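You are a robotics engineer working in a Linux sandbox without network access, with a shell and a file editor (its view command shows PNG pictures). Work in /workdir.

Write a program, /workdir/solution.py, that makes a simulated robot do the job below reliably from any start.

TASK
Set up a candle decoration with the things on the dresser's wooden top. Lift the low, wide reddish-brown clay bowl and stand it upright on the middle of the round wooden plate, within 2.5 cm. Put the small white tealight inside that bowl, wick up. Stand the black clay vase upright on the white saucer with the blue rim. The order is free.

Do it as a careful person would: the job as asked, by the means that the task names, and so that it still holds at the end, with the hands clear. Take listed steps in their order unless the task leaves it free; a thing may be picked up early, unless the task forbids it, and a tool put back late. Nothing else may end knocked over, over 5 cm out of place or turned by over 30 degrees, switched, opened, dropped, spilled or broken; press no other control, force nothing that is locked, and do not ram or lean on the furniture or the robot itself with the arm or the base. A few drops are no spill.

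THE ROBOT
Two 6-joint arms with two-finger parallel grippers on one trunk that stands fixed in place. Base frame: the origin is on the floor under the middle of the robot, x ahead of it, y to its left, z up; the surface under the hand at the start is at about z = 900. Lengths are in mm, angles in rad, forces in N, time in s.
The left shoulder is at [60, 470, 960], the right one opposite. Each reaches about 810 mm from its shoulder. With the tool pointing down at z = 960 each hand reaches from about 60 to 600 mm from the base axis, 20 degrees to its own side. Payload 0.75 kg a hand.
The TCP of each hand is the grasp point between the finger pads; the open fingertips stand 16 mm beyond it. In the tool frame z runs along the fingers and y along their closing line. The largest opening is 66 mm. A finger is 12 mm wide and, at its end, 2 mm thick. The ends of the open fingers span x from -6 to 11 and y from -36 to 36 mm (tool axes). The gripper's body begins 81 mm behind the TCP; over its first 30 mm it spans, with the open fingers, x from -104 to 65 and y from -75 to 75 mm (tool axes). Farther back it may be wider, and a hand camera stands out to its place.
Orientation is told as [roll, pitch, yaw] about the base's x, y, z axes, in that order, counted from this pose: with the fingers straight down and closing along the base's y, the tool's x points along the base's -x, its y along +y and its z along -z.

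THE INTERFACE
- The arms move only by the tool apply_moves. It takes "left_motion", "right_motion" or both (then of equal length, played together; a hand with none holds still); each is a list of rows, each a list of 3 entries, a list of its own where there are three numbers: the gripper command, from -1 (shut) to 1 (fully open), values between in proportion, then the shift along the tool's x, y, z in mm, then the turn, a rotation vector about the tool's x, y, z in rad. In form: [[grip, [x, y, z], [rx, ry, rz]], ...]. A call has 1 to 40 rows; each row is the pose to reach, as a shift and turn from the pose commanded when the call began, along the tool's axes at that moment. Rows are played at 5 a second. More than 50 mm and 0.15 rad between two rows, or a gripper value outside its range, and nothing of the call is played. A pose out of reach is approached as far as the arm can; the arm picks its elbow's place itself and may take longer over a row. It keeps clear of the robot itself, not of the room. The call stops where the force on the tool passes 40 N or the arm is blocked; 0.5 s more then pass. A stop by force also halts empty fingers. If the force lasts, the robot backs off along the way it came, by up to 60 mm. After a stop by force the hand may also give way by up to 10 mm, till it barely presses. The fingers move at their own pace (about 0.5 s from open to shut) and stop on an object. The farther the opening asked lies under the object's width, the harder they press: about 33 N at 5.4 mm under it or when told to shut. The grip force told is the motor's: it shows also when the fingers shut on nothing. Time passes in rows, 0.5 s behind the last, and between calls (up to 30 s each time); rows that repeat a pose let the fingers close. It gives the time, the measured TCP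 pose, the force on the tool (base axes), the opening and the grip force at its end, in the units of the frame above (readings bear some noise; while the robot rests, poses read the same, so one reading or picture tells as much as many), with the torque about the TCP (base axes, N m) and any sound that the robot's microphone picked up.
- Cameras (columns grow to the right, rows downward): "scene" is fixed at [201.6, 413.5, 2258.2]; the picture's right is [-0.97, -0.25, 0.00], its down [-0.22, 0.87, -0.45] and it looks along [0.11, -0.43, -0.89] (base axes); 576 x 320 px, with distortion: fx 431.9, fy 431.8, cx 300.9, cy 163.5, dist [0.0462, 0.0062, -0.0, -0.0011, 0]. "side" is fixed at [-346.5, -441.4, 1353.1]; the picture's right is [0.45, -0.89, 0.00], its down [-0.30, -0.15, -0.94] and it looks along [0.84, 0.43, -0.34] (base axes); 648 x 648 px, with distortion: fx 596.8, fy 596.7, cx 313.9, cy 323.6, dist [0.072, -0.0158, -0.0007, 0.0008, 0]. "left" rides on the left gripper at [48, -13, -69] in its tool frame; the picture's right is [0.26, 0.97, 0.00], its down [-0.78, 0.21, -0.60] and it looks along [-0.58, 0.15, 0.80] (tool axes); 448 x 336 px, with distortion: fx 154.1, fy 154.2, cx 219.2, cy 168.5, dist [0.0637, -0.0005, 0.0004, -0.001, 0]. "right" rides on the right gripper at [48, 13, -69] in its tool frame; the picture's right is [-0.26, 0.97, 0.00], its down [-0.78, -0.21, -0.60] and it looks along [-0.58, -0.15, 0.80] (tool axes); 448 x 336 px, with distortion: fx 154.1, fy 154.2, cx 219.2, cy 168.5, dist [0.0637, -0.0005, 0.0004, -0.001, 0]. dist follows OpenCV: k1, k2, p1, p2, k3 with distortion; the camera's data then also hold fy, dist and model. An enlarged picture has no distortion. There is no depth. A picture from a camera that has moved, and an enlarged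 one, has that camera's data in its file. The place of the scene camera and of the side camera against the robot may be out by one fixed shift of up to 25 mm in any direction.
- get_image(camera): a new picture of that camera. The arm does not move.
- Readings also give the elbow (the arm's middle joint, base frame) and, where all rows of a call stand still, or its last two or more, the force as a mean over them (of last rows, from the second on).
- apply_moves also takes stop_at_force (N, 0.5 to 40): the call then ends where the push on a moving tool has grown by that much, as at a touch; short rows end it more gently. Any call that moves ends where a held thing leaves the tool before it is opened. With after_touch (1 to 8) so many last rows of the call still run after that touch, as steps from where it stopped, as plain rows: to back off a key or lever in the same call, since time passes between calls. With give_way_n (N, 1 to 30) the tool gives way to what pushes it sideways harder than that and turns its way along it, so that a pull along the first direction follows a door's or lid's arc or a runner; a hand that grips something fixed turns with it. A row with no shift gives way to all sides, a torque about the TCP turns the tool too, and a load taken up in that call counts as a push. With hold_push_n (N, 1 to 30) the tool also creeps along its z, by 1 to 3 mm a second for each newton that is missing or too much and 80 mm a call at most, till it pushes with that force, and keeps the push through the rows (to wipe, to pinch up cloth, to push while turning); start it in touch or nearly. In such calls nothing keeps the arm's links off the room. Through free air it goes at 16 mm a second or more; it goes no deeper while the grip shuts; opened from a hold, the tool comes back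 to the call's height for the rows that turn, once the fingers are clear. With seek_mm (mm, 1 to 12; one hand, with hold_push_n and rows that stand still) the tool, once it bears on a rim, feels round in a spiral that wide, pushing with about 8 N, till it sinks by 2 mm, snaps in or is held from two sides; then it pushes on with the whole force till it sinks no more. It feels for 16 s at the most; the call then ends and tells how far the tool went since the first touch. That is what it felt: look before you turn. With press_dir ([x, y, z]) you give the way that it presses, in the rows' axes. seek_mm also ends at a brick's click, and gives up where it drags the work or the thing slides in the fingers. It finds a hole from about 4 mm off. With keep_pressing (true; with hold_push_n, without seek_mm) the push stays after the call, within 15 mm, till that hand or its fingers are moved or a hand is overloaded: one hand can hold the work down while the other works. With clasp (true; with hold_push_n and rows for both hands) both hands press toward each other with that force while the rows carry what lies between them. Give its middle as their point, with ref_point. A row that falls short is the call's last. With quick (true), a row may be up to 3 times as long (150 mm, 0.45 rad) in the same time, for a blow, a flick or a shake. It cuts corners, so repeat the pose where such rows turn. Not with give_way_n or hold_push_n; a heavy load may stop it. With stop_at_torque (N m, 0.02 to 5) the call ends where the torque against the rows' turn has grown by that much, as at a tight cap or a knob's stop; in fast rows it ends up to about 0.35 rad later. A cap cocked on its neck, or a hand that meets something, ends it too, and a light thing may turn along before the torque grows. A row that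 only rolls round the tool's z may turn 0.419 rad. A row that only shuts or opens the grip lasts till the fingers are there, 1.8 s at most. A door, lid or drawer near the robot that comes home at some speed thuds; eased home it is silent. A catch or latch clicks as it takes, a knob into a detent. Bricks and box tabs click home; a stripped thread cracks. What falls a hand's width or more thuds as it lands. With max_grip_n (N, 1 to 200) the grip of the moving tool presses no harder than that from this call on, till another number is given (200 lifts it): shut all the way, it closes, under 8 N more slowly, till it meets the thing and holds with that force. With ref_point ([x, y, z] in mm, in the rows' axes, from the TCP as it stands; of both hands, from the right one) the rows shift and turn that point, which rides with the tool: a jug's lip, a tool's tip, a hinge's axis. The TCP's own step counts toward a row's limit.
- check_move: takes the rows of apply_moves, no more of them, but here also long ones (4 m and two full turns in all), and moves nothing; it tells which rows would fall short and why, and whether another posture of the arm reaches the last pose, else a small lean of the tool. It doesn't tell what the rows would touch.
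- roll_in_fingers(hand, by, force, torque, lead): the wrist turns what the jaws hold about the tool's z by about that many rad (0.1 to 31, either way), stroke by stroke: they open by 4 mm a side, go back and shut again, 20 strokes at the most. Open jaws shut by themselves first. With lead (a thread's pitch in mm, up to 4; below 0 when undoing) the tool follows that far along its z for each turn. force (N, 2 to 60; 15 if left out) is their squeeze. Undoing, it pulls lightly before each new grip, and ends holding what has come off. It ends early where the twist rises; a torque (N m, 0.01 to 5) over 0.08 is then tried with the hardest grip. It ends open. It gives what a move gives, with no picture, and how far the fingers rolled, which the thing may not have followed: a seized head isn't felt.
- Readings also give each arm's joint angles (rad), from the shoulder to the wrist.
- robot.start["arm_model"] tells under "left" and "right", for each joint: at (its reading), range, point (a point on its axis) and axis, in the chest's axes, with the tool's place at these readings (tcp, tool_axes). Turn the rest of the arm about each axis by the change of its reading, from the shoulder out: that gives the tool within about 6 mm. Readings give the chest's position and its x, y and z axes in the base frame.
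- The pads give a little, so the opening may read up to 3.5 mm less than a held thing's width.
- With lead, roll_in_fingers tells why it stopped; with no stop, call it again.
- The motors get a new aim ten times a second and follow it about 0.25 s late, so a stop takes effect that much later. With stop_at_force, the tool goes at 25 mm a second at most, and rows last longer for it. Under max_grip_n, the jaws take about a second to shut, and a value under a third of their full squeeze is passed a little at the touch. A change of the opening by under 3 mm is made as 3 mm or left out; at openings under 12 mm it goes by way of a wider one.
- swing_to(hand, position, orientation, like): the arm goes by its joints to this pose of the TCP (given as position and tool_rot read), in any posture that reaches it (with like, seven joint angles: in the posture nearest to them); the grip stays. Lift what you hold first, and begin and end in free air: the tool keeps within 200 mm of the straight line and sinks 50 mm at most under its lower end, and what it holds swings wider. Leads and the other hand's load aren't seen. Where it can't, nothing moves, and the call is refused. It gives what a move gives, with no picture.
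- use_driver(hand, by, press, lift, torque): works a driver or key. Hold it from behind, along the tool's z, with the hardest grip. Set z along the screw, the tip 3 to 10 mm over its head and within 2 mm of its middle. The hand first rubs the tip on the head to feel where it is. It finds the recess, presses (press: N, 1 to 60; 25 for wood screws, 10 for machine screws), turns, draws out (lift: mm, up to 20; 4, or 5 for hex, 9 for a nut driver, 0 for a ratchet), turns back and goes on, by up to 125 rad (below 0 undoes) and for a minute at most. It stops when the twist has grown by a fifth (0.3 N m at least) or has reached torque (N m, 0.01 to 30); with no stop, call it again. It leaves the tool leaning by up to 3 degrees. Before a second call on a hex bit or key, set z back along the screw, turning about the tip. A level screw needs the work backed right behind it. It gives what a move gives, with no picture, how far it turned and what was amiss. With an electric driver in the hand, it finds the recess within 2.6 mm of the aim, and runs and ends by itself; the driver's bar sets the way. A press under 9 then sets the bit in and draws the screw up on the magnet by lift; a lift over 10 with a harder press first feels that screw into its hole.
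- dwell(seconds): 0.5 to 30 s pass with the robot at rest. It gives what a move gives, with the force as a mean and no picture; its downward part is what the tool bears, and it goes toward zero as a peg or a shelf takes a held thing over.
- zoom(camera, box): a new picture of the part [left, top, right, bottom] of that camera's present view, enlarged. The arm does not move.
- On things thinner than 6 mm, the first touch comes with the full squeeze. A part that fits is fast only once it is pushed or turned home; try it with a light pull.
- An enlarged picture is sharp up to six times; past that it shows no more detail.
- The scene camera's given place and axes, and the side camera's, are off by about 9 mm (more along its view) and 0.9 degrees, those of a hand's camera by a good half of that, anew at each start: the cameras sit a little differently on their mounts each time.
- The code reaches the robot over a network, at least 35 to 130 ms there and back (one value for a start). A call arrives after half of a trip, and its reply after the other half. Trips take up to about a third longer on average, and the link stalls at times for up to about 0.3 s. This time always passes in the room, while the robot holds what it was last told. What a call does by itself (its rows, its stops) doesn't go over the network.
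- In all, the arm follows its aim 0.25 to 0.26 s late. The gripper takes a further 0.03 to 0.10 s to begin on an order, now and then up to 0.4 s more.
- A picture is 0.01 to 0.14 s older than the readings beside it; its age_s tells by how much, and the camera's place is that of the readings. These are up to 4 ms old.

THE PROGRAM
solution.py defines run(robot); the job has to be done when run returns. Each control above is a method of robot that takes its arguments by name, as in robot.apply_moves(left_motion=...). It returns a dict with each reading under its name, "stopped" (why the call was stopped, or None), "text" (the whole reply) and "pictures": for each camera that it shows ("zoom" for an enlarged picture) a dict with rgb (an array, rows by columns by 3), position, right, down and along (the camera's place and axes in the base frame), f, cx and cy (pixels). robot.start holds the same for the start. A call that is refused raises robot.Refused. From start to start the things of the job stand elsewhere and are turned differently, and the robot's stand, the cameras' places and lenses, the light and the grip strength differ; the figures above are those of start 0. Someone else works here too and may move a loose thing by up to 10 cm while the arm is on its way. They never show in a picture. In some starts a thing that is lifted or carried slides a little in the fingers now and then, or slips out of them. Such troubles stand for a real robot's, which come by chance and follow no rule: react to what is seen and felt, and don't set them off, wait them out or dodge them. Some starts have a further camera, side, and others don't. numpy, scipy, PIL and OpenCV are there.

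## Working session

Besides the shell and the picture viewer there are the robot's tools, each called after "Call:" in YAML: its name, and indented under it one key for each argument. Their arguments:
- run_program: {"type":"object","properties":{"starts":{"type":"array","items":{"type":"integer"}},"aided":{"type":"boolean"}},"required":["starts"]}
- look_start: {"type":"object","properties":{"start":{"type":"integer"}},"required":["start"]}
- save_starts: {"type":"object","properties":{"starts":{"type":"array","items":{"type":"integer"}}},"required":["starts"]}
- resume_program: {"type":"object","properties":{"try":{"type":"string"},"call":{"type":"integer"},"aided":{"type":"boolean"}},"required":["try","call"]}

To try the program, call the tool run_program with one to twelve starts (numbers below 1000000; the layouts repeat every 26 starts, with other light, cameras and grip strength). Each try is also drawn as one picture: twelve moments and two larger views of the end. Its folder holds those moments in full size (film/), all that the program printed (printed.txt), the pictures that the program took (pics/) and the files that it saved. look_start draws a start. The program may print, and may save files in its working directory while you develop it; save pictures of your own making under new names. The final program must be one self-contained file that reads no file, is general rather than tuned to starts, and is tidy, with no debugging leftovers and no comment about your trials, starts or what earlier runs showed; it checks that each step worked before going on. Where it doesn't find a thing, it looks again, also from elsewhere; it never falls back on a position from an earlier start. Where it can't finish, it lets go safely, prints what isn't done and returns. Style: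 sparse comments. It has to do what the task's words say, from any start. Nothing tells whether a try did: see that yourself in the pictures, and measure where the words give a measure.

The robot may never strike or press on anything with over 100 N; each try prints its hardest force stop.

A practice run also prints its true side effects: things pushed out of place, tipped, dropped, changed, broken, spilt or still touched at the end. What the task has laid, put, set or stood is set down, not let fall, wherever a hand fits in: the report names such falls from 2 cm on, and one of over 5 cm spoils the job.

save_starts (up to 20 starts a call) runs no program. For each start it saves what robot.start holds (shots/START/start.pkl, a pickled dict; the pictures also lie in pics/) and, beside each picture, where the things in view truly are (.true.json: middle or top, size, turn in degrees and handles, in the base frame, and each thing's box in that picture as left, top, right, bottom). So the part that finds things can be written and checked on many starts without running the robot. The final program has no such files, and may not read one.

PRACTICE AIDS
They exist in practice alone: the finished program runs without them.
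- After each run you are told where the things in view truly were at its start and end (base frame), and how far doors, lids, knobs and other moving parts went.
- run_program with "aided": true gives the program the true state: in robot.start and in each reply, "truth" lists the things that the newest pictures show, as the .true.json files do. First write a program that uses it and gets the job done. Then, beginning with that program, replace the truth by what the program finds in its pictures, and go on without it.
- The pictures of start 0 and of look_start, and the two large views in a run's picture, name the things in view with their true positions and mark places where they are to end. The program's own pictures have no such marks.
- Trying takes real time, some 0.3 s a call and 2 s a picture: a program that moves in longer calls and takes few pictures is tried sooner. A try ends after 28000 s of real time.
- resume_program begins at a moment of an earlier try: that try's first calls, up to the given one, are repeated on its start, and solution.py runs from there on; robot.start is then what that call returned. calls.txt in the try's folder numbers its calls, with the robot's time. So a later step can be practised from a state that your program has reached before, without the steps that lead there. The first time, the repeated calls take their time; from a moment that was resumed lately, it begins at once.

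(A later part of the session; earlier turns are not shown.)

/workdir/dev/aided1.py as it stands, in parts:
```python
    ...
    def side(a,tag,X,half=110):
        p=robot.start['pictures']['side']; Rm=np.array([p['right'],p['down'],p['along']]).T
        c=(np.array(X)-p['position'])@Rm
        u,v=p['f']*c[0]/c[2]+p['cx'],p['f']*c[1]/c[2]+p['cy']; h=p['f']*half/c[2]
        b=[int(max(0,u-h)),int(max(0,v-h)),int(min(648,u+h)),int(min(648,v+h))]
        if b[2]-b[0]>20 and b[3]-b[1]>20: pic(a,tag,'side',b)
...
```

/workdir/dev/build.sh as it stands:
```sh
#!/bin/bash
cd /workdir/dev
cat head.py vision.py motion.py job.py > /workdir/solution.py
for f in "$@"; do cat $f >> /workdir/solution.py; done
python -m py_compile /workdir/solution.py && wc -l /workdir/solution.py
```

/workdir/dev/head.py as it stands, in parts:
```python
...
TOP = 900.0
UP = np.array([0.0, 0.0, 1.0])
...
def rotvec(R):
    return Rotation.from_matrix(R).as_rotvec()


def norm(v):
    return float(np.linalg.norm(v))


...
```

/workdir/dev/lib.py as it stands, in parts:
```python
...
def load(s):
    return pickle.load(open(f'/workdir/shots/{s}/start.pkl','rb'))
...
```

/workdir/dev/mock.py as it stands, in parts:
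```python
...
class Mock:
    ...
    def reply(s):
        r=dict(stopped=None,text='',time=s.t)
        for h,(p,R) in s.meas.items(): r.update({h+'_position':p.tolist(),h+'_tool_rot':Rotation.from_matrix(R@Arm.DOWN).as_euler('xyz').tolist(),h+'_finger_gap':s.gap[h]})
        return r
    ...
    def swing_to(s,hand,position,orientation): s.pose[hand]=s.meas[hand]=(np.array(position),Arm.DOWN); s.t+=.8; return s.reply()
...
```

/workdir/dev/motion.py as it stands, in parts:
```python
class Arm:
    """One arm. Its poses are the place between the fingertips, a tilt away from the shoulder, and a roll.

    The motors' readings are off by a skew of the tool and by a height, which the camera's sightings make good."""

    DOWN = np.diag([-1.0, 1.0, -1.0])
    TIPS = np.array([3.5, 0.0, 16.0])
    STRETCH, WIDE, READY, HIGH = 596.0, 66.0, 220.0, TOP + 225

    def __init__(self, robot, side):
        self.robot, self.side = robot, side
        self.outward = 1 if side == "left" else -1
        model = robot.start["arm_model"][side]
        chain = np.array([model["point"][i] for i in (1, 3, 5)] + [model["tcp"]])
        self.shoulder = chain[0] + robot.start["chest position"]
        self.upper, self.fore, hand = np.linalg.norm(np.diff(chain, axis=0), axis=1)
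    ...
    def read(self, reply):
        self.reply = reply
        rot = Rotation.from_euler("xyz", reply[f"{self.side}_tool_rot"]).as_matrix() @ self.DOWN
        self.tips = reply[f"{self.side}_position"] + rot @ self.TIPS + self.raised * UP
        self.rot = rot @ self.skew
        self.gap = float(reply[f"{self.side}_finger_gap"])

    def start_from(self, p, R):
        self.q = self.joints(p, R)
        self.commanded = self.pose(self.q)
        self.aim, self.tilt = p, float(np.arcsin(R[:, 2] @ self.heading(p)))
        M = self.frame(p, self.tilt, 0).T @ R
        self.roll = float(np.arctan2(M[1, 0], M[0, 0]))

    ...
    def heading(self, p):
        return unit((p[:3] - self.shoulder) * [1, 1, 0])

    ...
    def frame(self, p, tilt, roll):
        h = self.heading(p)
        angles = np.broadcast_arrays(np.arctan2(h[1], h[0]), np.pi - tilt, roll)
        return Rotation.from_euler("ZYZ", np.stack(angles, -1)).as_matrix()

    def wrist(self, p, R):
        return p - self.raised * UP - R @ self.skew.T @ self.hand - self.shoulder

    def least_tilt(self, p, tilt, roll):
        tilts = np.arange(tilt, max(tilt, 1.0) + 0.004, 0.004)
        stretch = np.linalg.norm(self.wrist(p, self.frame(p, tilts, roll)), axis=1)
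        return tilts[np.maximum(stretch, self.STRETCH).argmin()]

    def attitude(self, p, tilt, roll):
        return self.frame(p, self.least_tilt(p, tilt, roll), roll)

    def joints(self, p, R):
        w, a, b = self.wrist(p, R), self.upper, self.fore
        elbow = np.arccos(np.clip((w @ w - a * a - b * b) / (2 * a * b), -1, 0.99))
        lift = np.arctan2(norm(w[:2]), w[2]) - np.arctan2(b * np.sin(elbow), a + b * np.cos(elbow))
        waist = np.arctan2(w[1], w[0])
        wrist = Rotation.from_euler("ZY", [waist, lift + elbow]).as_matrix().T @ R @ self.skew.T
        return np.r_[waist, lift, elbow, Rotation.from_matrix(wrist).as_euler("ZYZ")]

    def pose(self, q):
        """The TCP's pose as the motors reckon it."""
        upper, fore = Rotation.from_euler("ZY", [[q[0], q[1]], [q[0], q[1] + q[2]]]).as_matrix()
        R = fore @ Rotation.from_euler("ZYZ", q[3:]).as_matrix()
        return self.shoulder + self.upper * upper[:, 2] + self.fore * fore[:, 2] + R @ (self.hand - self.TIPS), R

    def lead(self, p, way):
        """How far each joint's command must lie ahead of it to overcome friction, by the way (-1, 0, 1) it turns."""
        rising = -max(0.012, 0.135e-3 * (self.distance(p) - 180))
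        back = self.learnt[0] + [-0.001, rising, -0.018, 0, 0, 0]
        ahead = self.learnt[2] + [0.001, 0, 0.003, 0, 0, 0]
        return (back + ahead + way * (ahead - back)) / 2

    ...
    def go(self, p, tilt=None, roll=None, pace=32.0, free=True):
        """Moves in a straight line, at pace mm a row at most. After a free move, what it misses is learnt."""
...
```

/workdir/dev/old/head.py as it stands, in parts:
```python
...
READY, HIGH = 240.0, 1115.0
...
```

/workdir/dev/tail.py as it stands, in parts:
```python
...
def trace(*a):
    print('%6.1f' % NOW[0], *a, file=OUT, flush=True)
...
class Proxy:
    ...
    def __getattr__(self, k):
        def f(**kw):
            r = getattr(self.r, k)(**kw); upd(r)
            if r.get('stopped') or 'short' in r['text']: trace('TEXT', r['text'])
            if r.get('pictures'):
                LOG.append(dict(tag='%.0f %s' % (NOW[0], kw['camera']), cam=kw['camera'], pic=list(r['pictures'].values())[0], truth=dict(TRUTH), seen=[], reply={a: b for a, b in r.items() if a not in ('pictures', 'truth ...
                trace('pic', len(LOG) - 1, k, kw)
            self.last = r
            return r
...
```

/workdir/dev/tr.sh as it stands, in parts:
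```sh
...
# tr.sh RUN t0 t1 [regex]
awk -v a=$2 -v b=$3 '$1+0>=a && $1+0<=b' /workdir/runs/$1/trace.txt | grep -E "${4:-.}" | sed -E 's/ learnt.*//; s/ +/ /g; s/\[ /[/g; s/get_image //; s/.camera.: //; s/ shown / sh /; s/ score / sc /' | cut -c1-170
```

```bash
cd /workdir/dev && python - <<'E'
import re
s=open('motion.py').read()
s=s.replace('''    def least_tilt(self, p, tilt, roll):
        tilts = np.arange(tilt, max(tilt, 1.0) + 0.004, 0.004)
        stretch = np.linalg.norm(self.wrist(p, self.frame(p, tilts, roll)), axis=1)
        return tilts[np.maximum(stretch, self.STRETCH).argmin()]
''','''    def least_tilt(self, p, tilt, roll):
        """The tilt that keeps the arm from stretching out, where friction reads as a great force."""
        tilts = np.linspace(tilt, max(tilt, 1.0), 60)
        stretch = np.linalg.norm(self.wrist(p, self.frame(p, tilts, roll)), axis=1)
        spare = np.interp(tilts - tilt, (0.08, 0.22), self.STRETCH) - stretch
        k = max(np.minimum(spare, 0).argmax(), 1)
        return tilt if spare[0] >= 0 else np.interp(0, spare[k - 1:k + 1], tilts[k - 1:k + 1])
''')
s=s.replace("STRETCH, WIDE, READY, HIGH = 596.0, 66.0, 220.0, TOP + 225","STRETCH, WIDE, READY, HIGH = (566.0, 596.0), 66.0, 220.0, TOP + 225")
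open('motion.py','w').write(s)
E
cat > exp1.py <<'E'

def EXPERIMENT(robot):
    s = pickle.load(open('/workdir/shots/2/start.pkl', 'rb')); print(sorted(robot.start))
    s.update({k: v for k, v in robot.start.items() if k != 'pictures'}); robot.start = s
    arm = Arm(robot, 'left'); arm.grip = -1; arm.tilt = 0.38
    def state(tag):
        r = robot.last; F = np.array(r['left_contact_force'])
        trace(tag, 'w %.0f' % norm(arm.wrist(arm.tips, arm.rot)), arm.tips, 'F', F, '%.0f' % norm(F), (r['stopped'] or '')[:50], 'gap', arm.gap)
    def swing(p, R):
        q = arm.joints(p, R); way = np.sign(q - arm.joints(arm.tips, arm.rot)); pos, rot = arm.pose(q + arm.lead(p, way))
        r = robot.swing_to(hand='left', position=pos.tolist(), orientation=Rotation.from_matrix(rot @ Arm.DOWN).as_euler('xyz').tolist(), like=arm.reply['left_joint angles'])
        arm.read(r); arm.start_from(p, R); arm.commanded = pos, rot; state('swing'); trace('   miss', p - arm.tips)
    p0 = arm.tips + 35 * UP; R = arm.frame(p0, 0.6, arm.roll); h = arm.heading(p0)
    w0 = norm(arm.wrist(p0, R))
    at = lambda w: p0 + (w - w0) * 1.05 * h
    for w in (590, 582, 574, 566, 550, 566, 578, 586, 594, 600, 592, 584, 560, 596, 560):
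        try: swing(at(w), R)
        except robot.Refused as e: trace('refused', e)
    Arm.STRETCH = (604., 604.)
    for w, pace in ((570, 10), (580, 10), (590, 10), (600, 10), (590, 10), (580, 10), (570, 10), (540, 10), (598, 30), (540, 30), (598, 8), (540, 8)):
        try: arm.go(at(w), 0.6, pace=pace, free=False); state('go %d' % w)
        except Setback:
            state('STOP %d' % w); swing(at(w), R)
E
./build.sh tail.py exp1.py
```

```text
963 /workdir/solution.py
```

Call:
resume_program:
  try: "010_start2"
  call: 98
  aided: true

```text
start 2: the program ran to its end; ended at 196 s after 31 calls; force stops 13, the hardest at 40 N; side effects: clay bowl is still touched; picture: runs/011_start2/film.png
truly, at the start (base frame, mm): clay bowl middle [558.0, 220.0, 934.0], turned -90.0 degrees; wooden plate middle [618.0, 0.0, 908.0], turned -90.0 degrees; tealight middle [453.0, 171.0, 908.0], turned -72.0 degrees; clay bowl top [558.0, 220.0, 905.0], turned -90.0 degrees; black clay vase middle [608.0, -260.0, 993.0], turned -90.0 degrees; saucer middle [384.0, -37.0, 908.0], turned 179.0 degrees; coin middle [478.0, -300.0, 901.0], turned -90.0 degrees; spare mate gourd middle [598.0, -68.0, 1363.0], turned -90.0 degrees; radio volume knob middle [612.0, 604.0, 956.0], turned to 0.0 degrees (shut 0.0, open 270.0); coin middle [498.0, -335.0, 901.0], turned -90.0 degrees; radio tuning knob middle [605.0, 558.0, 956.0], turned to 0.0 degrees (shut 0.0, open 270.0); spare mate gourd middle [595.0, 33.0, 1363.0], turned -89.0 degrees; coin middle [478.0, -370.0, 901.0], turned -90.0 degrees; dresser top drawer middle [497.0, -10.0, 747.0], slid to 0.0 (shut 0.0, open 310.0); wine tumbler middle [608.0, 711.0, 1359.0], turned -89.0 degrees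; wine tumbler middle [608.0, 617.0, 1359.0], turned -110.0 degrees
truly, at the end (base frame, mm): clay bowl middle [602.0, 19.0, 955.0], turned -107.0 degrees; wooden plate middle [618.0, 0.0, 908.0], turned -90.0 degrees; tealight middle [601.0, 15.0, 934.0], turned -153.0 degrees; clay bowl top [603.0, 16.0, 926.0], turned -107.0 degrees; black clay vase middle [608.0, -260.0, 993.0], turned -90.0 degrees; saucer middle [384.0, -37.0, 908.0], turned 179.0 degrees; dresser top drawer middle [497.0, -10.0, 747.0], slid to 0.0 (shut 0.0, open 310.0); coin middle [478.0, -300.0, 901.0], turned -90.0 degrees; coin middle [498.0, -335.0, 901.0], turned -90.0 degrees; coin middle [478.0, -370.0, 901.0], turned -90.0 degrees; coin middle [498.0, -405.0, 901.0], turned -90.0 degrees; coffee cup middle [602.0, -340.0, 1345.0], turned -90.0 degrees; spare mate gourd middle [598.0, -68.0, 1363.0], turned -90.0 degrees; felt polishing block middle [558.0, 420.0, 917.0], turned -90.0 degrees; spare mate gourd middle [595.0, 33.0, 1363.0], turned -89.0 degrees; button tin lid middle [658.0, -450.0, 1024.0], turned to -0.0 degrees (shut 0.0, open 100.0)
truly, parts that move: radio volume knob turns from 0 (shut) to 270 (open) degrees: 0 at the start, 0 to 0 on the way, 0 at the end; radio tuning knob turns from 0 (shut) to 270 (open) degrees: 0 at the start, 0 to 0 on the way, 0 at the end; dresser top drawer slides from 0 (shut) to 310 (open) mm: 0 at the start, 0 to 0 on the way, 0 at the end; dresser third drawer slides from 0 (shut) to 310 (open) mm: 0 at the start, 0 to 0 on the way, 0 at the end; button tin lid turns from 0 (shut) to 100 (open) degrees: -0 at the start, -0 to -0 on the way, -0 at the end
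['arm_model', 'chest axes', 'chest position', "left joints allow a turn about the tool's z of", 'left_contact_force', 'left_elbow', 'left_finger_force', 'left_finger_gap', 'left_ft_torque', 'left_joint angles', 'left_position', 'left_tool_rot', 'pictures', 'right_contact_force', 'right_elbow', 'right_finger_force', 'right_finger_gap', 'right_ft_torque', 'right_joint angles', 'right_position', 'right_tool_rot', 'stopped', 'stops so far', 'text', 'time', 'truth']
end 196.1
```

```bash
cd /workdir && ls runs/011_start2 && grep -vE " true | go l " runs/011_start2/trace.txt | sed -E 's/ +/ /g' | cut -c1-200 | head -120
```

```text
calls.txt
film
film.png
log.pkl
printed.txt
solution.py
trace.txt
 160.4 TEXT time: 160.4
left_position: [571.3, 46.9, 987.7]
left_tool_rot: [-0.56, -0.002, 0.885]
left_contact_force: [-26.6, 23.4, -11.4]
left_ft_torque: [-0.16, -0.09, -0.06]
left_finger_gap: 8.5
left_finger_force: 10.0
left_joint angles: [0.693, 0.819, 0.0, 0.634, -0.003, 1.129, 1.576]
left_elbow: [259.8, 303.9, 1121.1]
right_position: [380.3, -201.1, 1114.1]
right_tool_rot: [-0.007, -0.835, 0.698]
right_contact_force: [1.3, 0.4, 2.4]
right_ft_torque: [-0.16, 0.26, -0.02]
right_finger_gap: 66.0
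right_finger_force: 0.1
right_joint angles: [0.703, -0.291, 0.0, 1.916, -0.016, 0.684, 0.016]
right_elbow: [38.0, -489.0, 1264.0]
chest position: [0.1, -0.1, 960.0]
chest axes: [[1.0, 0.0, -0.0001], [0.0, 1.0, 0.0], [0.0001, 0.0, 1.0]]
stops so far: 2, the hardest at 40 N
stopped (left hand): the force on the tool passed its limit at 40 N (the readings are from after the stop); the commanded pose is now the measured one
 160.4 swing w 591 [575.7 38.8 974.1] F [-26.6 23.4 -11.4] 37 stopped (left hand): the force on the tool passed gap 8.5
 160.4 miss [-4.8 3.6 36.7]
 161.6 TEXT time: 161.6
left_position: [563.8, 53.0, 990.3]
left_tool_rot: [-0.543, -0.002, 0.885]
left_contact_force: [-24.9, 21.3, -10.8]
left_ft_torque: [-0.22, -0.13, -0.02]
left_finger_gap: 8.5
left_finger_force: 10.2
left_joint angles: [0.693, 0.773, 0.0, 0.703, -0.003, 1.122, 1.576]
left_elbow: [254.0, 309.0, 1132.9]
right_position: [380.3, -201.1, 1114.1]
right_tool_rot: [-0.007, -0.835, 0.698]
right_contact_force: [2.4, 0.5, 2.6]
right_ft_torque: [-0.08, 0.25, -0.01]
right_finger_gap: 66.0
right_finger_force: 0.0
right_joint angles: [0.703, -0.291, 0.0, 1.916, -0.016, 0.684, 0.016]
right_elbow: [38.0, -489.0, 1264.0]
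chest position: [0.0, -0.1, 960.0]
chest axes: [[1.0, 0.0, -0.0001], [0.0, 1.0, 0.0], [0.0001, 0.0, 1.0]]
stops so far: 3, the hardest at 40 N
stopped (left hand): the force on the tool passed its limit at 40 N (the readings are from after the stop); the commanded pose is now the measured one
 161.6 swing w 586 [568. 45.1 976.6] F [-24.9 21.3 -10.8] 35 stopped (left hand): the force on the tool passed gap 8.5
 161.6 miss [-3.6 2.7 34.3]
 162.8 TEXT time: 162.8
left_position: [556.4, 59.2, 993.0]
left_tool_rot: [-0.536, 0.0, 0.885]
left_contact_force: [-25.7, 23.0, -11.9]
left_ft_torque: [-0.18, -0.09, -0.06]
left_finger_gap: 8.5
left_finger_force: 10.5
left_joint angles: [0.693, 0.721, 0.0, 0.787, -0.002, 1.098, 1.576]
left_elbow: [247.1, 315.1, 1146.0]
right_position: [380.3, -201.1, 1114.0]
right_tool_rot: [-0.007, -0.835, 0.698]
right_contact_force: [1.7, 0.0, 1.8]
right_ft_torque: [-0.13, 0.21, 0.0]
right_finger_gap: 66.0
right_finger_force: 0.0
right_joint angles: [0.703, -0.291, 0.0, 1.916, -0.017, 0.684, 0.016]
right_elbow: [38.0, -489.0, 1264.0]
chest position: [0.0, -0.1, 960.0]
chest axes: [[1.0, 0.0, -0.0001], [0.0, 1.0, 0.0], [0.0001, 0.0, 1.0]]
stops so far: 4, the hardest at 40 N
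stopped (left hand): the force on the tool passed its limit at 40 N (the readings are from after the stop); the commanded pose is now the measured one
 162.8 swing w 580 [560.5 51.3 979.2] F [-25.7 23. -11.9] 36 stopped (left hand): the force on the tool passed gap 8.5
 162.8 miss [-2.6 1.9 31.6]
 163.9 TEXT time: 163.9
left_position: [550.2, 64.0, 989.5]
left_tool_rot: [-0.53, 0.002, 0.885]
left_contact_force: [-25.2, 19.9, -10.3]
left_ft_torque: [-0.17, -0.11, -0.01]
left_finger_gap: 8.5
left_finger_force: 9.4
left_joint angles: [0.693, 0.682, 0.0, 0.866, 0.0, 1.061, 1.576]
left_elbow: [241.1, 320.1, 1155.0]
right_position: [380.3, -201.1, 1113.9]
right_tool_rot: [-0.007, -0.834, 0.7]
right_contact_force: [1.7, -0.3, 1.4]
right_ft_torque: [-0.11, 0.26, -0.01]
right_finger_gap: 66.0
right_finger_force: 0.1
right_joint angles: [0.703, -0.291, 0.0, 1.916, -0.017, 0.684, 0.016]
right_elbow: [38.0, -489.0, 1264.0]
chest position: [0.1, -0.1, 960.0]
chest axes: [[1.0, 0.0, -0.0001], [0.0, 1.0, 0.0], [0.0001, 0.0, 1.0]]
stops so far: 5, the hardest at 40 N
stopped (left hand): the force on the tool passed its limit at 40 N (the readings are from after the stop); the commanded pose is now the measured one
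 163.9 swing w 572 [554.2 56.1 975.7] F [-25.2 19.9 -10.3] 34 stopped (left hand): the force on the tool passed gap 8.5
 163.9 miss [-2.7 2.5 35.2]
 165.0 swing w 552 [ 536.8 69.8 1009.1] F [ 22.7 -19.9 4.3] 30 gap 8.5
 165.0 miss [ 1.8 -0.4 1.8]
 166.0 swing w 567 [ 550.8 58.5 1002.9] F [-23.5 19. -11.8] 32 gap 8.5
 166.0 miss [0.7 0.1 8. ]
 166.9 swing w 578 [ 560.8 50.4 1001.8] F [-24.6 21.2 -11.4] 34 gap 8.5
 166.9 miss [0.4 0.2 9.1]
 167.9 swing w 586 [ 567.6 45. 1001.9] F [-27.4 21.6 -13.6] 37 gap 8.5
 167.9 miss [0. 0.2 9. ]
 168.8 swing w 594 [ 574.2 39.7 1002.1] F [-28.8 23.7 -13.6] 40 gap 8.5
 168.8 miss [-0.1 0.1 8.8]
 169.9 swing w 600 [ 579.1 35.6 1001.8] F [-27. 22.3 -11.6] 37 gap 8.5
 169.9 miss [-0.2 0.1 9.1]
 171.0 TEXT time: 171.0
left_position: [570.7, 45.8, 994.6]
left_tool_rot: [-0.545, 0.005, 0.882]
left_contact_force: [-27.9, 22.7, -11.3]
left_ft_torque: [-0.12, -0.09, -0.04]
left_finger_gap: 8.5
left_finger_force: 10.2
left_joint angles: [0.691, 0.853, 0.0, 0.538, 0.003, 1.206, 1.573]
left_elbow: [264.0, 301.0, 1112.0]
right_position: [380.2, -201.0, 1113.7]
right_tool_rot: [-0.007, -0.834, 0.7]
right_contact_force: [0.0, -0.7, 0.4]
right_ft_torque: [-0.03, 0.1, 0.0]
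right_finger_gap: 66.0
right_finger_force: 0.0
right_joint angles: [0.703, -0.291, 0.0, 1.916, -0.017, 0.682, 0.016]
```

```bash
cd /workdir && sed -i "s/trace('TEXT', r\['text'\])/trace('TEXT', r['text'].splitlines()[-1][:160])/" dev/tail.py && grep -E "^ *[0-9.]+ (swing|go [0-9]|STOP|refused|   miss)" runs/011_start2/trace.txt | sed -E 's/ +/ /g; s/\(left hand.*passed//' | cut -c1-120 | tail -n +21;  grep -E " go l " runs/011_start2/trace.txt | sed -E 's/ +/ /g; s/learnt.*//' ; grep "joints allow" -r runs/011_start2/*.txt | head -2
```

```text
 171.0 swing w 597 [574.8 37.8 980.9] F [-27.9 22.7 -11.3] 38 stopped  gap 8.5
 171.0 miss [-2.4 3.3 29.9]
 172.2 swing w 593 [570.5 41.7 974.2] F [-27.3 23.4 -11.7] 38 stopped  gap 8.5
 172.2 miss [-4.5 4.7 36.7]
 173.4 swing w 562 [ 544.5 62.5 1008.5] F [ 25.7 -21.5 4.2] 34 gap 8.5
 173.4 miss [2.1 0.1 2.4]
 174.7 swing w 596 [ 575.1 37.8 1001.5] F [-28.3 23. -13.1] 39 gap 8.5
 174.7 miss [0.6 0.6 9.4]
 175.9 swing w 589 [569.1 42.9 974.1] F [-27.6 23.1 -11.7] 38 stopped  gap 8.8
 175.9 miss [-22.5 19.7 36.8]
 177.3 go 570 w 603 [582.7 31.8 970.4] F [-4.3 3.1 17.4] 18 gap 8.2
 178.4 STOP 580 w 605 [586.9 28.5 971.3] F [-8.8 7. 9.1] 14 gap 8.2
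 179.9 swing w 595 [572.9 40. 970.5] F [-26.7 22.7 -8.5] 36 stopped  gap 8.2
 179.9 miss [-10.1 9.1 40.4]
 180.9 go 590 w 605 [585. 30.4 977.7] F [-16. 12.8 16.4] 26 gap 8.2
 181.7 STOP 600 w 606 [586.1 29.3 971.1] F [-3.9 4.1 14.9] 16 gap 8.2
 183.1 swing w 601 [581.4 33.4 970.3] F [-7. 6.4 -0.8] 10 stopped  gap 8.2
 183.1 miss [-2.5 2.2 40.5]
 184.2 go 590 w 592 [575.8 38.2 969.7] F [ 27.9 -22.9 12.1] 38 gap 8.2
 185.2 go 580 w 584 [568. 44.8 968.7] F [ 23.4 -19.4 9.3] 32 gap 8.5
 186.2 go 570 w 575 [559.5 51.7 968.3] F [ 24.6 -20. 10.2] 33 gap 8.5
 187.9 go 540 w 546 [535.5 71.6 967.4] F [ 20.8 -17.4 8.6] 28 gap 8.8
 189.3 go 598 w 599 [582.6 34.9 968.9] F [-22.9 19.2 10.9] 32 gap 8.2
 191.0 go 540 w 545 [535.4 72.2 967.3] F [ 21.6 -16.6 9.3] 29 gap 8.5
 192.3 STOP 598 w 550 [542. 67.3 968.4] F [ 18.1 -15.5 9.5] 26 stopped in row 4 (left hand): the force on the too gap 8.
 193.8 swing w 599 [ 578.3 38.4 1001.6] F [-27.2 22.8 -12.4] 38 gap 8.2
 193.8 miss [-1. -1.3 9.2]
 194.9 STOP 540 w 596 [576. 39.9 979.2] F [-21.5 17.7 -11.2] 30 stopped in row 3 (left hand): the force on the too gap 8
 196.1 swing w 591 [569.4 45.5 970.9] F [-28.3 23.6 -11.6] 39 stopped  gap 8.2
 196.1 miss [-38.8 30.6 40. ]
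 177.3 go l [ 554.7 55.9 1010.9] tilt 34 roll -90 miss [-27.9 24.2 40.5] F [-4. 3. 17.] gap 8.2 
 180.9 go l [ 570.8 42.4 1010.9] tilt 34 roll -90 miss [-14.2 12.1 33.2] F [-16. 13. 16.] gap 8.2 
 184.2 go l [ 570.8 42.4 1010.9] tilt 34 roll -90 miss [-5. 4.2 41.2] F [ 28. -23. 12.] gap 8.2 
 185.2 go l [ 562.8 49.2 1010.9] tilt 34 roll -90 miss [-5.2 4.4 42.2] F [ 23. -19. 9.] gap 8.5 
 186.2 go l [ 554.7 55.9 1010.9] tilt 34 roll -90 miss [-4.8 4.2 42.6] F [ 25. -20. 10.] gap 8.5 
 187.9 go l [ 530.6 76.1 1010.9] tilt 34 roll -90 miss [-5. 4.5 43.5] F [ 21. -17. 9.] gap 8.8 
 189.3 go l [ 577.3 37. 1010.9] tilt 34 roll -90 miss [-5.3 2.1 42. ] F [-23. 19. 11.] gap 8.2 
 191.0 go l [ 530.6 76.1 1010.9] tilt 34 roll -90 miss [-4.8 3.9 43.6] F [ 22. -17. 9.] gap 8.5 
runs/011_start2/printed.txt:['arm_model', 'chest axes', 'chest position', "left joints allow a turn about the tool's z of", 'left_contact_force', 'left_elbow', 'left_finger_force', 'left_finger_gap', 'left_ft_torque', 'left_joint angles', 'left_position', 'left_tool_rot', 'pictures', 'right_contact_force', 'right_elbow', 'right_finger_force', 'right_finger_gap', 'right_ft_torque', 'right_joint angles', 'right_position', 'right_tool_rot', 'stopped', 'stops so far', 'text', 'time', 'truth']
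runs/011_start2/trace.txt:left joints allow a turn about the tool's z of: [4.538, -1.396]
```

```bash
cd /workdir/dev
cat > t_fk.py <<'E'
import re,sys
from lib import load
exec(''.join(open('/workdir/dev/%s.py'%n).read() for n in ('head','vision','motion')))
np.set_printoptions(precision=3,suppress=True,linewidth=200)
class R: start=load(2)
print(R.start['arm_model']['left'])
txt=open('/workdir/runs/011_start2/trace.txt').read()
for side in('left','right'):
    a=Arm(R,side); print(a.shoulder,a.upper,a.fore,a.hand)
    P=[eval(x) for x in re.findall(side+r'_position: (.*)',txt)]; O=[eval(x) for x in re.findall(side+r'_tool_rot: (.*)',txt)]; J=[eval(x) for x in re.findall(side+r'_joint angles: (.*)',txt)]
    for k in (0,1,2,3,4,5,7,9): s=load(k); P.append(s[side+'_position']); O.append(s[side+'_tool_rot']); J.append(s[side+'_joint angles'])
    for p,o,j in list(zip(P,O,J))[(0 if side=='left' else 11):]:
        a.read({side+'_position':p,side+'_tool_rot':o,side+'_finger_gap':0}); q=a.joints(a.tips,a.rot); jj=np.delete(j,2)+np.array([0,1,-1,0,0,0])*np.arctan(.2)
        print(side[0],q-jj, a.pose(jj)[0]-p, rotvec(a.pose(jj)[1].T@a.rot))
E
python t_fk.py
```

```text
{'at': [-0.84526, -0.26791, 0.0, 1.6818, 0.00017, 1.7551, -0.84614], 'range': [[-3.05433, 3.05433], [-1.81514, 1.22173], [0.0, 0.0], [0.03491, 3.10669], [-3.05433, 3.05433], [-1.8326, 2.19911], [-3.05433, 3.05433]], 'point': [[60.0, 470.0, -48.1], [60.0, 470.0, 0.0], [60.0, 470.0, 0.0], [45.4, 453.6, 305.1], [176.5, 601.4, 336.3], [242.0, 675.3, 351.9], [240.1, 673.1, 247.2]], 'axis': [[0.0, 0.0, -1.0], [-0.7482, 0.6635, 0.0], [0.0, 0.0, 0.0], [-0.7482, 0.6635, 0.0], [-0.6554, -0.739, -0.1562], [-0.7481, 0.6635, -0.0002], [0.018, 0.0207, 0.9996]], 'slides': [False, False, False, False, False, False, False],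 'tcp': [238.5, 671.1, 152.3], 'tool_axes': [[-0.9999, 0.0002, 0.0172], [-0.0001, 0.9998, -0.0207], [-0.0172, -0.0207, -0.9996]]}
[ 60.  469.9 960. ] 305.88908120428226 299.9878164192672 [  3.5     0.    215.675]
l [-1.386 -0.003  0.003  0.009 -0.001 -3.154] [ -0.135 846.763  -0.632] [ 0.8   -0.002 -1.839]
l [-1.386 -0.002  0.003  0.009 -0.001 -3.154] [ -0.075 834.488   0.022] [ 0.776 -0.001 -1.835]
l [-1.385 -0.001  0.001  0.006 -0.001 -3.154] [ -0.439 822.08   -0.184] [ 0.769 -0.001 -1.834]
l [-1.385 -0.     0.001  0.002  0.002 -3.154] [ -0.18  812.809   0.359] [ 0.766  0.002 -1.833]
l [-1.383 -0.003  0.007 -0.006 -0.004 -3.148] [  0.622 847.699   0.354] [ 0.79   0.    -1.833]
l [-1.383 -0.003  0.004 -0.004 -0.002 -3.147] [  0.558 840.365  -0.283] [ 0.763 -0.001 -1.827]
l [-1.382  0.    -0.001 -0.011  0.002 -3.141] [ -0.012 838.366   0.153] [ 0.782  0.001 -1.825]
l [-1.379 -0.045  0.088 -0.017 -0.045 -3.139] [  0.382 866.292  -0.648] [ 0.813 -0.002 -1.829]
l [-1.382 -0.001  0.001 -0.013  0.002 -3.145] [  0.119 844.733   0.12 ] [ 0.769  0.002 -1.827]
l [-1.379 -0.052  0.107 -0.016 -0.053 -3.143] [  0.384 864.944   0.554] [ 0.805  0.    -1.831]
l [-1.379 -0.004  0.008 -0.013 -0.002 -3.143] [  0.716 856.771   0.341] [ 0.796  0.001 -1.832]
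l [-1.378 -0.001  0.002 -0.013 -0.    -3.136] [ -0.009 789.502   0.057] [ 0.797  0.001 -1.831]
l [-1.377 -0.003  0.007 -0.009 -0.005 -3.144] [  0.21  844.063   0.364] [ 0.79  -0.    -1.836]
l [-1.376 -0.003  0.005 -0.007 -0.002 -3.143] [  0.539 833.268  -0.613] [ 0.748  0.    -1.828]
l [-0.004 -0.001  0.002  0.003 -0.002 -0.006] [ 0.159  0.681 -0.021] [-0.003 -0.001 -0.002]
l [-2.094 -0.002  0.001  0.001  0.    -2.09 ] [  0.176 732.466  -0.714] [-0.024 -0.001  0.004]
l [ 1.691 -0.003  0.002 -0.001 -0.002  1.692] [   0.283 -402.461   -0.192] [ 0.043 -0.002  0.001]
l [ 1.347 -0.001  0.002  0.004 -0.003  1.347] [  -0.285 -457.406    0.299] [ 0.043 -0.001 -0.   ]
l [-2.081 -0.002  0.004  0.001  0.    -2.08 ] [  0.484 689.526   0.155] [-0.02 -0.   -0.  ]
l [-0.004 -0.002  0.003  0.004 -0.    -0.006] [0.602 0.481 0.161] [-0.004  0.001 -0.003]
l [-2.084 -0.003  0.003  0.002 -0.001 -2.082] [  0.096 696.885  -0.442] [-0.024 -0.002  0.002]
l [ 0.004 -0.002  0.002  0.    -0.     0.01 ] [ 0.545 -0.982  0.021] [-0.    -0.     0.006]
[  60.  -470.1  960. ] 305.8698742929745 299.95417983418736 [  3.5     0.    215.716]
r [ 0.002 -0.002  0.001 -0.003 -0.     0.003] [ 0.55  -0.092 -0.402] [ 0.001 -0.001 -0.001]
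r [ 0.002 -0.002  0.001 -0.003  0.001  0.003] [ 0.651 -0.103 -0.254] [ 0.001 -0.    -0.001]
r [ 0.002 -0.002  0.001 -0.003  0.001  0.003] [ 0.651 -0.103 -0.254] [ 0.001 -0.    -0.001]
r [ 0.001 -0.001  0.002 -0.    -0.002  0.002] [ 0.163 -0.045  0.442] [ 0.    -0.     0.002]
r [-0.     0.001 -0.001  0.     0.     0.001] [-0.067 -0.067  0.021] [0.    0.    0.001]
r [ 0.001  0.001 -0.002 -0.001  0.001  0.002] [ 0.003 -0.015 -0.076] [ 0.001 -0.001  0.002]
r [ 0.001 -0.002 -0.    -0.    -0.     0.001] [ 0.381 -0.007 -0.689] [-0.002 -0.001  0.   ]
r [-0.    -0.002  0.003 -0.    -0.001  0.001] [0.131 0.407 0.034] [ 0.    -0.     0.001]
r [ 0.001 -0.001  0.002 -0.001 -0.001  0.001] [0.368 0.128 0.084] [ 0. -0. -0.]
r [ 0.001  0.    -0.001 -0.001  0.002  0.001] [ 0.254  0.008 -0.226] [ 0.001 -0.001  0.001]
r [ 0.001 -0.     0.001 -0.     0.     0.002] [ 0.297 -0.137  0.239] [0.001 0.001 0.001]
```

```bash
cd /workdir && for r in runs/00[3-9]* runs/010*; do grep -HE "fingers . 0 |finger.*force|gap" $r/trace.txt 2>/dev/null | grep -E "fingers" | grep -E " 0 ->" | cut -c1-120; done; grep -hiE "clos|grip|shut" runs/00[3-7]*/printed.txt | head -20 | cut -c1-200
```

```text
runs/008_start4/trace.txt:  31.2 fingers l 0 -> 36.1 33.3 miss [ 0.5 -0.7 -0.5]
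runs/008_start4/trace.txt:  49.5 fingers l 0 -> 0.0 24.9 miss [-0.3  1.9  0.2]
runs/008_start4/trace.txt:  72.7 fingers l 0 -> 4.0 32.9 miss [-0.1  0.6  0. ]
runs/008_start4/trace.txt: 129.9 fingers l 0 -> 4.0 33.2 miss [ 0.3  2.1 -2.7]
runs/008_start6/trace.txt:  31.3 fingers l 0 -> 35.9 32.9 miss [-1.4  0.9  0.4]
runs/010_start2/trace.txt:  28.5 fingers l 0 -> 35.7 30.8 miss [0.5 0.2 0.7]
runs/010_start2/trace.txt: 101.6 fingers l 0 -> 35.4 30.6 miss [-0.9 -1.6  0.8]
runs/010_start2/trace.txt: 146.3 fingers l 0 -> 8.8 11.1 miss [-0.2  0.1 -0.3]
runs/010_start6/trace.txt:  26.6 fingers l 0 -> 35.9 32.5 miss [ 0.7 -0.7  0.3]
== z_grip {'zoom': ((648, 648, 3), 1681.2, 126.1, 633.9, 0.108)} None
{'stopped': None, 'text': 'right hand would fall short: row 1 (row 1: the arm is stretched; short by 523.0 mm and 0.0 rad; no clear posture reaches the last pose from here)', 'right hand would fall sh
== z_grip {'zoom': ((648, 648, 3), 1681.2, 126.1, 594.9, 0.084)} None
shut left t 40.3 pos [321.    6.5 927.2] miss [ 0.   0.5 -3.2] bias [ 0.2 -0.9 11.4] rot [0.7 0.7 0.2] F [ 3.3 -6.  -0.2] gap 0.2 0.1 q [1.06, 0.69, 0.0, 0.97, -0.0, 1.5, -0.93]
shut left t 90.9 pos [ 365.5  236.8 1019.5] miss [ 0.  -0.3  1.6] bias [ 2.3 -0.7 -0.6] rot [ 0.   0.5 -0.1] F [-0.9 -0.7  0.4] gap 0.0 24.0 q [0.64, -0.26, 0.0, 2.11, 0.02, 0.68, 1.55]
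```

```bash
cd /workdir && grep -v "^==" runs/004_start9/printed.txt | cut -c1-210 | head -70
```

```text
[276.0, -314.1, 1161.2]
[0, 0, 0] [0, 0, 0] 1 2.0 [ 276.  -314.1 1161.3] [-0.003, 0.007, 0.002] [-2.1 -1.1 -3.6] None
[0, 0, 40] [0, 0, 0] 2 3.0 [ 277.5 -313.1 1118.9] [-0.014, 0.021, 0.002] [10.8  7.1  8.5] None
[0, 0, 0] [0, 0, 0] 4 4.4 [ 277.7 -313.1 1118.2] [-0.012, 0.019, 0.002] [10.1  7.   9.2] None
[0, 0, 0] [0, 0, 0] 4 5.8 [ 277.6 -313.2 1118.1] [-0.012, 0.019, 0.002] [9.1 6.5 8.3] None
[0, 0, 0] [0, 0, 0] 4 7.2 [ 277.5 -313.3 1118. ] [-0.012, 0.019, 0.002] [8.9 7.  6.4] None
[0, 0, -2] [0, 0, 0] 1 8.0 [ 277.3 -313.2 1118. ] [-0.012, 0.019, 0.004] [ 5.2  2.8 -0.1] None
[0, 0, -2] [0, 0, 0] 1 8.8 [ 276.8 -313.3 1118.6] [-0.014, 0.021, 0.003] [-0.8  0.  -8.9] None
[0, 0, -2] [0, 0, 0] 1 9.7 [ 276.6 -313.4 1121.6] [-0.012, 0.019, 0.004] [-1.8 -1.9 -9.8] None
[0, 0, -2] [0, 0, 0] 1 10.5 [ 276.5 -313.5 1123.9] [-0.012, 0.017, 0.003] [-1.9 -1.7 -9.4] None
[0, 0, -2] [0, 0, 0] 1 11.3 [ 276.2 -313.5 1127. ] [-0.01, 0.015, 0.003] [ -3.1  -1.7 -10. ] None
[0, 0, -2] [0, 0, 0] 1 12.1 [ 276.3 -313.6 1129. ] [-0.008, 0.014, 0.003] [ -4.1  -3.  -10.6] None
[0, 0, 2] [0, 0, 0] 1 12.9 [ 276.2 -313.8 1129.7] [-0.009, 0.012, 0.004] [1.6 2.4 2.6] None
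[0, 0, 2] [0, 0, 0] 1 13.7 [ 276.8 -313.3 1129.6] [-0.007, 0.011, 0.004] [6.6 3.5 9. ] None
[0, 0, 2] [0, 0, 0] 1 14.5 [ 277.2 -313.2 1127.3] [-0.007, 0.011, 0.004] [8.6 4.2 8.4] None
[0, 0, 2] [0, 0, 0] 1 15.3 [ 277.  -313.3 1125. ] [-0.009, 0.014, 0.004] [8.  5.7 8.4] None
[0, 0, 2] [0, 0, 0] 1 16.1 [ 277.3 -312.9 1122.4] [-0.009, 0.014, 0.004] [8.3 5.7 8.8] None
[0, 0, 2] [0, 0, 0] 1 16.9 [ 277.3 -312.8 1119.7] [-0.011, 0.016, 0.004] [8.7 6.5 8.7] None
[2, 0, 0] [0, 0, 0] 1 17.7 [ 276.3 -312.7 1118.8] [-0.01, 0.018, 0.004] [10.7  6.9  9.6] None
[2, 0, 0] [0, 0, 0] 1 18.5 [ 274.5 -312.4 1118. ] [-0.012, 0.019, 0.004] [11.1  7.9  8.3] None
[2, 0, 0] [0, 0, 0] 1 19.3 [ 272.3 -312.4 1117.4] [-0.012, 0.019, 0.004] [10.7  7.4  7.9] None
[2, 0, 0] [0, 0, 0] 1 20.1 [ 270.5 -312.  1117.8] [-0.012, 0.018, 0.004] [10.9  6.7  9.1] None
[2, 0, 0] [0, 0, 0] 1 21.0 [ 268.4 -312.9 1118.3] [-0.011, 0.016, 0.004] [12.   6.9  8.7] None
[2, 0, 0] [0, 0, 0] 1 21.8 [ 266.9 -312.3 1118.1] [-0.011, 0.016, 0.004] [11.2  6.6  6.6] None
[-2, 0, 0] [0, 0, 0] 1 22.6 [ 266.7 -312.3 1118.1] [-0.011, 0.016, 0.004] [7.7 6.  5.4] None
[-2, 0, 0] [0, 0, 0] 1 23.4 [ 267.6 -313.5 1118.2] [-0.011, 0.016, 0.002] [-0.5  1.8 -5.1] None
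[-2, 0, 0] [0, 0, 0] 1 24.2 [ 268.3 -314.3 1118.7] [-0.01, 0.014, 0.002] [-3.6 -1.9 -6.8] None
[-2, 0, 0] [0, 0, 0] 1 25.0 [ 269.3 -314.7 1119.2] [-0.009, 0.012, 0.002] [-7.8 -4.2 -8.7] None
[-2, 0, 0] [0, 0, 0] 1 25.8 [ 270.4 -315.4 1120.6] [-0.005, 0.008, 0.002] [-10.   -4.7  -8.3] None
[-2, 0, 0] [0, 0, 0] 1 26.6 [ 273.1 -315.2 1120.7] [-0.005, 0.008, 0.002] [-9.9 -5.9 -8.7] None
[0, 2, 0] [0, 0, 0] 1 27.4 [ 273.6 -314.8 1121.3] [-0.005, 0.007, 0.002] [-8.8 -7.3 -9.4] None
[0, 2, 0] [0, 0, 0] 1 28.3 [ 273.6 -312.9 1120.7] [-0.005, 0.008, 0.003] [-8.1 -7.6 -7.8] None
[0, 2, 0] [0, 0, 0] 1 29.1 [ 273.9 -310.3 1121.1] [-0.005, 0.008, 0.003] [-8.3 -8.1 -8.8] None
[0, 2, 0] [0, 0, 0] 1 29.9 [ 274.  -308.8 1121.3] [-0.005, 0.007, 0.003] [-8.3 -7.1 -9.4] None
[0, 2, 0] [0, 0, 0] 1 30.7 [ 273.2 -307.2 1121.2] [-0.005, 0.007, 0.003] [-7.1 -6.5 -6.4] None
[0, 2, 0] [0, 0, 0] 1 31.5 [ 273.8 -304.6 1121.6] [-0.005, 0.007, 0.003] [-8.7 -7.4 -9.6] None
[0, -2, 0] [0, 0, 0] 1 32.3 [ 274.  -304.6 1121.7] [-0.005, 0.007, 0.003] [-4.2 -3.2 -2.2] None
[0, -2, 0] [0, 0, 0] 1 33.1 [ 274.9 -305.6 1121.8] [-0.004, 0.007, 0.0] [-0.1  1.   1.7] None
[0, -2, 0] [0, 0, 0] 1 33.9 [ 275.5 -306.8 1121.6] [-0.005, 0.007, 0.002] [4.3 4.  6.3] None
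[0, -2, 0] [0, 0, 0] 1 34.7 [ 276.2 -307.6 1121.6] [-0.005, 0.007, 0.002] [5.4 5.4 7.2] None
[0, -2, 0] [0, 0, 0] 1 35.5 [ 277.4 -309.6 1120.9] [-0.005, 0.008, 0.002] [5.8 4.8 5.4] None
[0, -2, 0] [0, 0, 0] 1 36.3 [ 277.7 -311.  1120.1] [-0.007, 0.011, 0.002] [7.9 7.7 7.7] None
[0, 0, -40] [0, 0, 0] 2 37.4 [ 273.5 -314.5 1160.2] [0.0, 0.002, 0.002] [ -9.1  -5.1 -11.7] None
[0, 0, 0] [0, 0, 0] 4 38.8 [ 273.7 -314.3 1161.2] [0.0, 0.002, 0.002] [ -8.   -6.8 -11.8] None
[0, 0, 0] [0, 0, 0] 4 40.2 [ 273.8 -314.2 1161.5] [0.0, 0.002, 0.002] [ -7.6  -6.2 -10.1] None
[0, 0, 0] [0, 0, 0] 4 41.6 [ 273.8 -314.2 1161.7] [0.0, 0.0, 0.002] [-7.3 -5.5 -8.9] None
```

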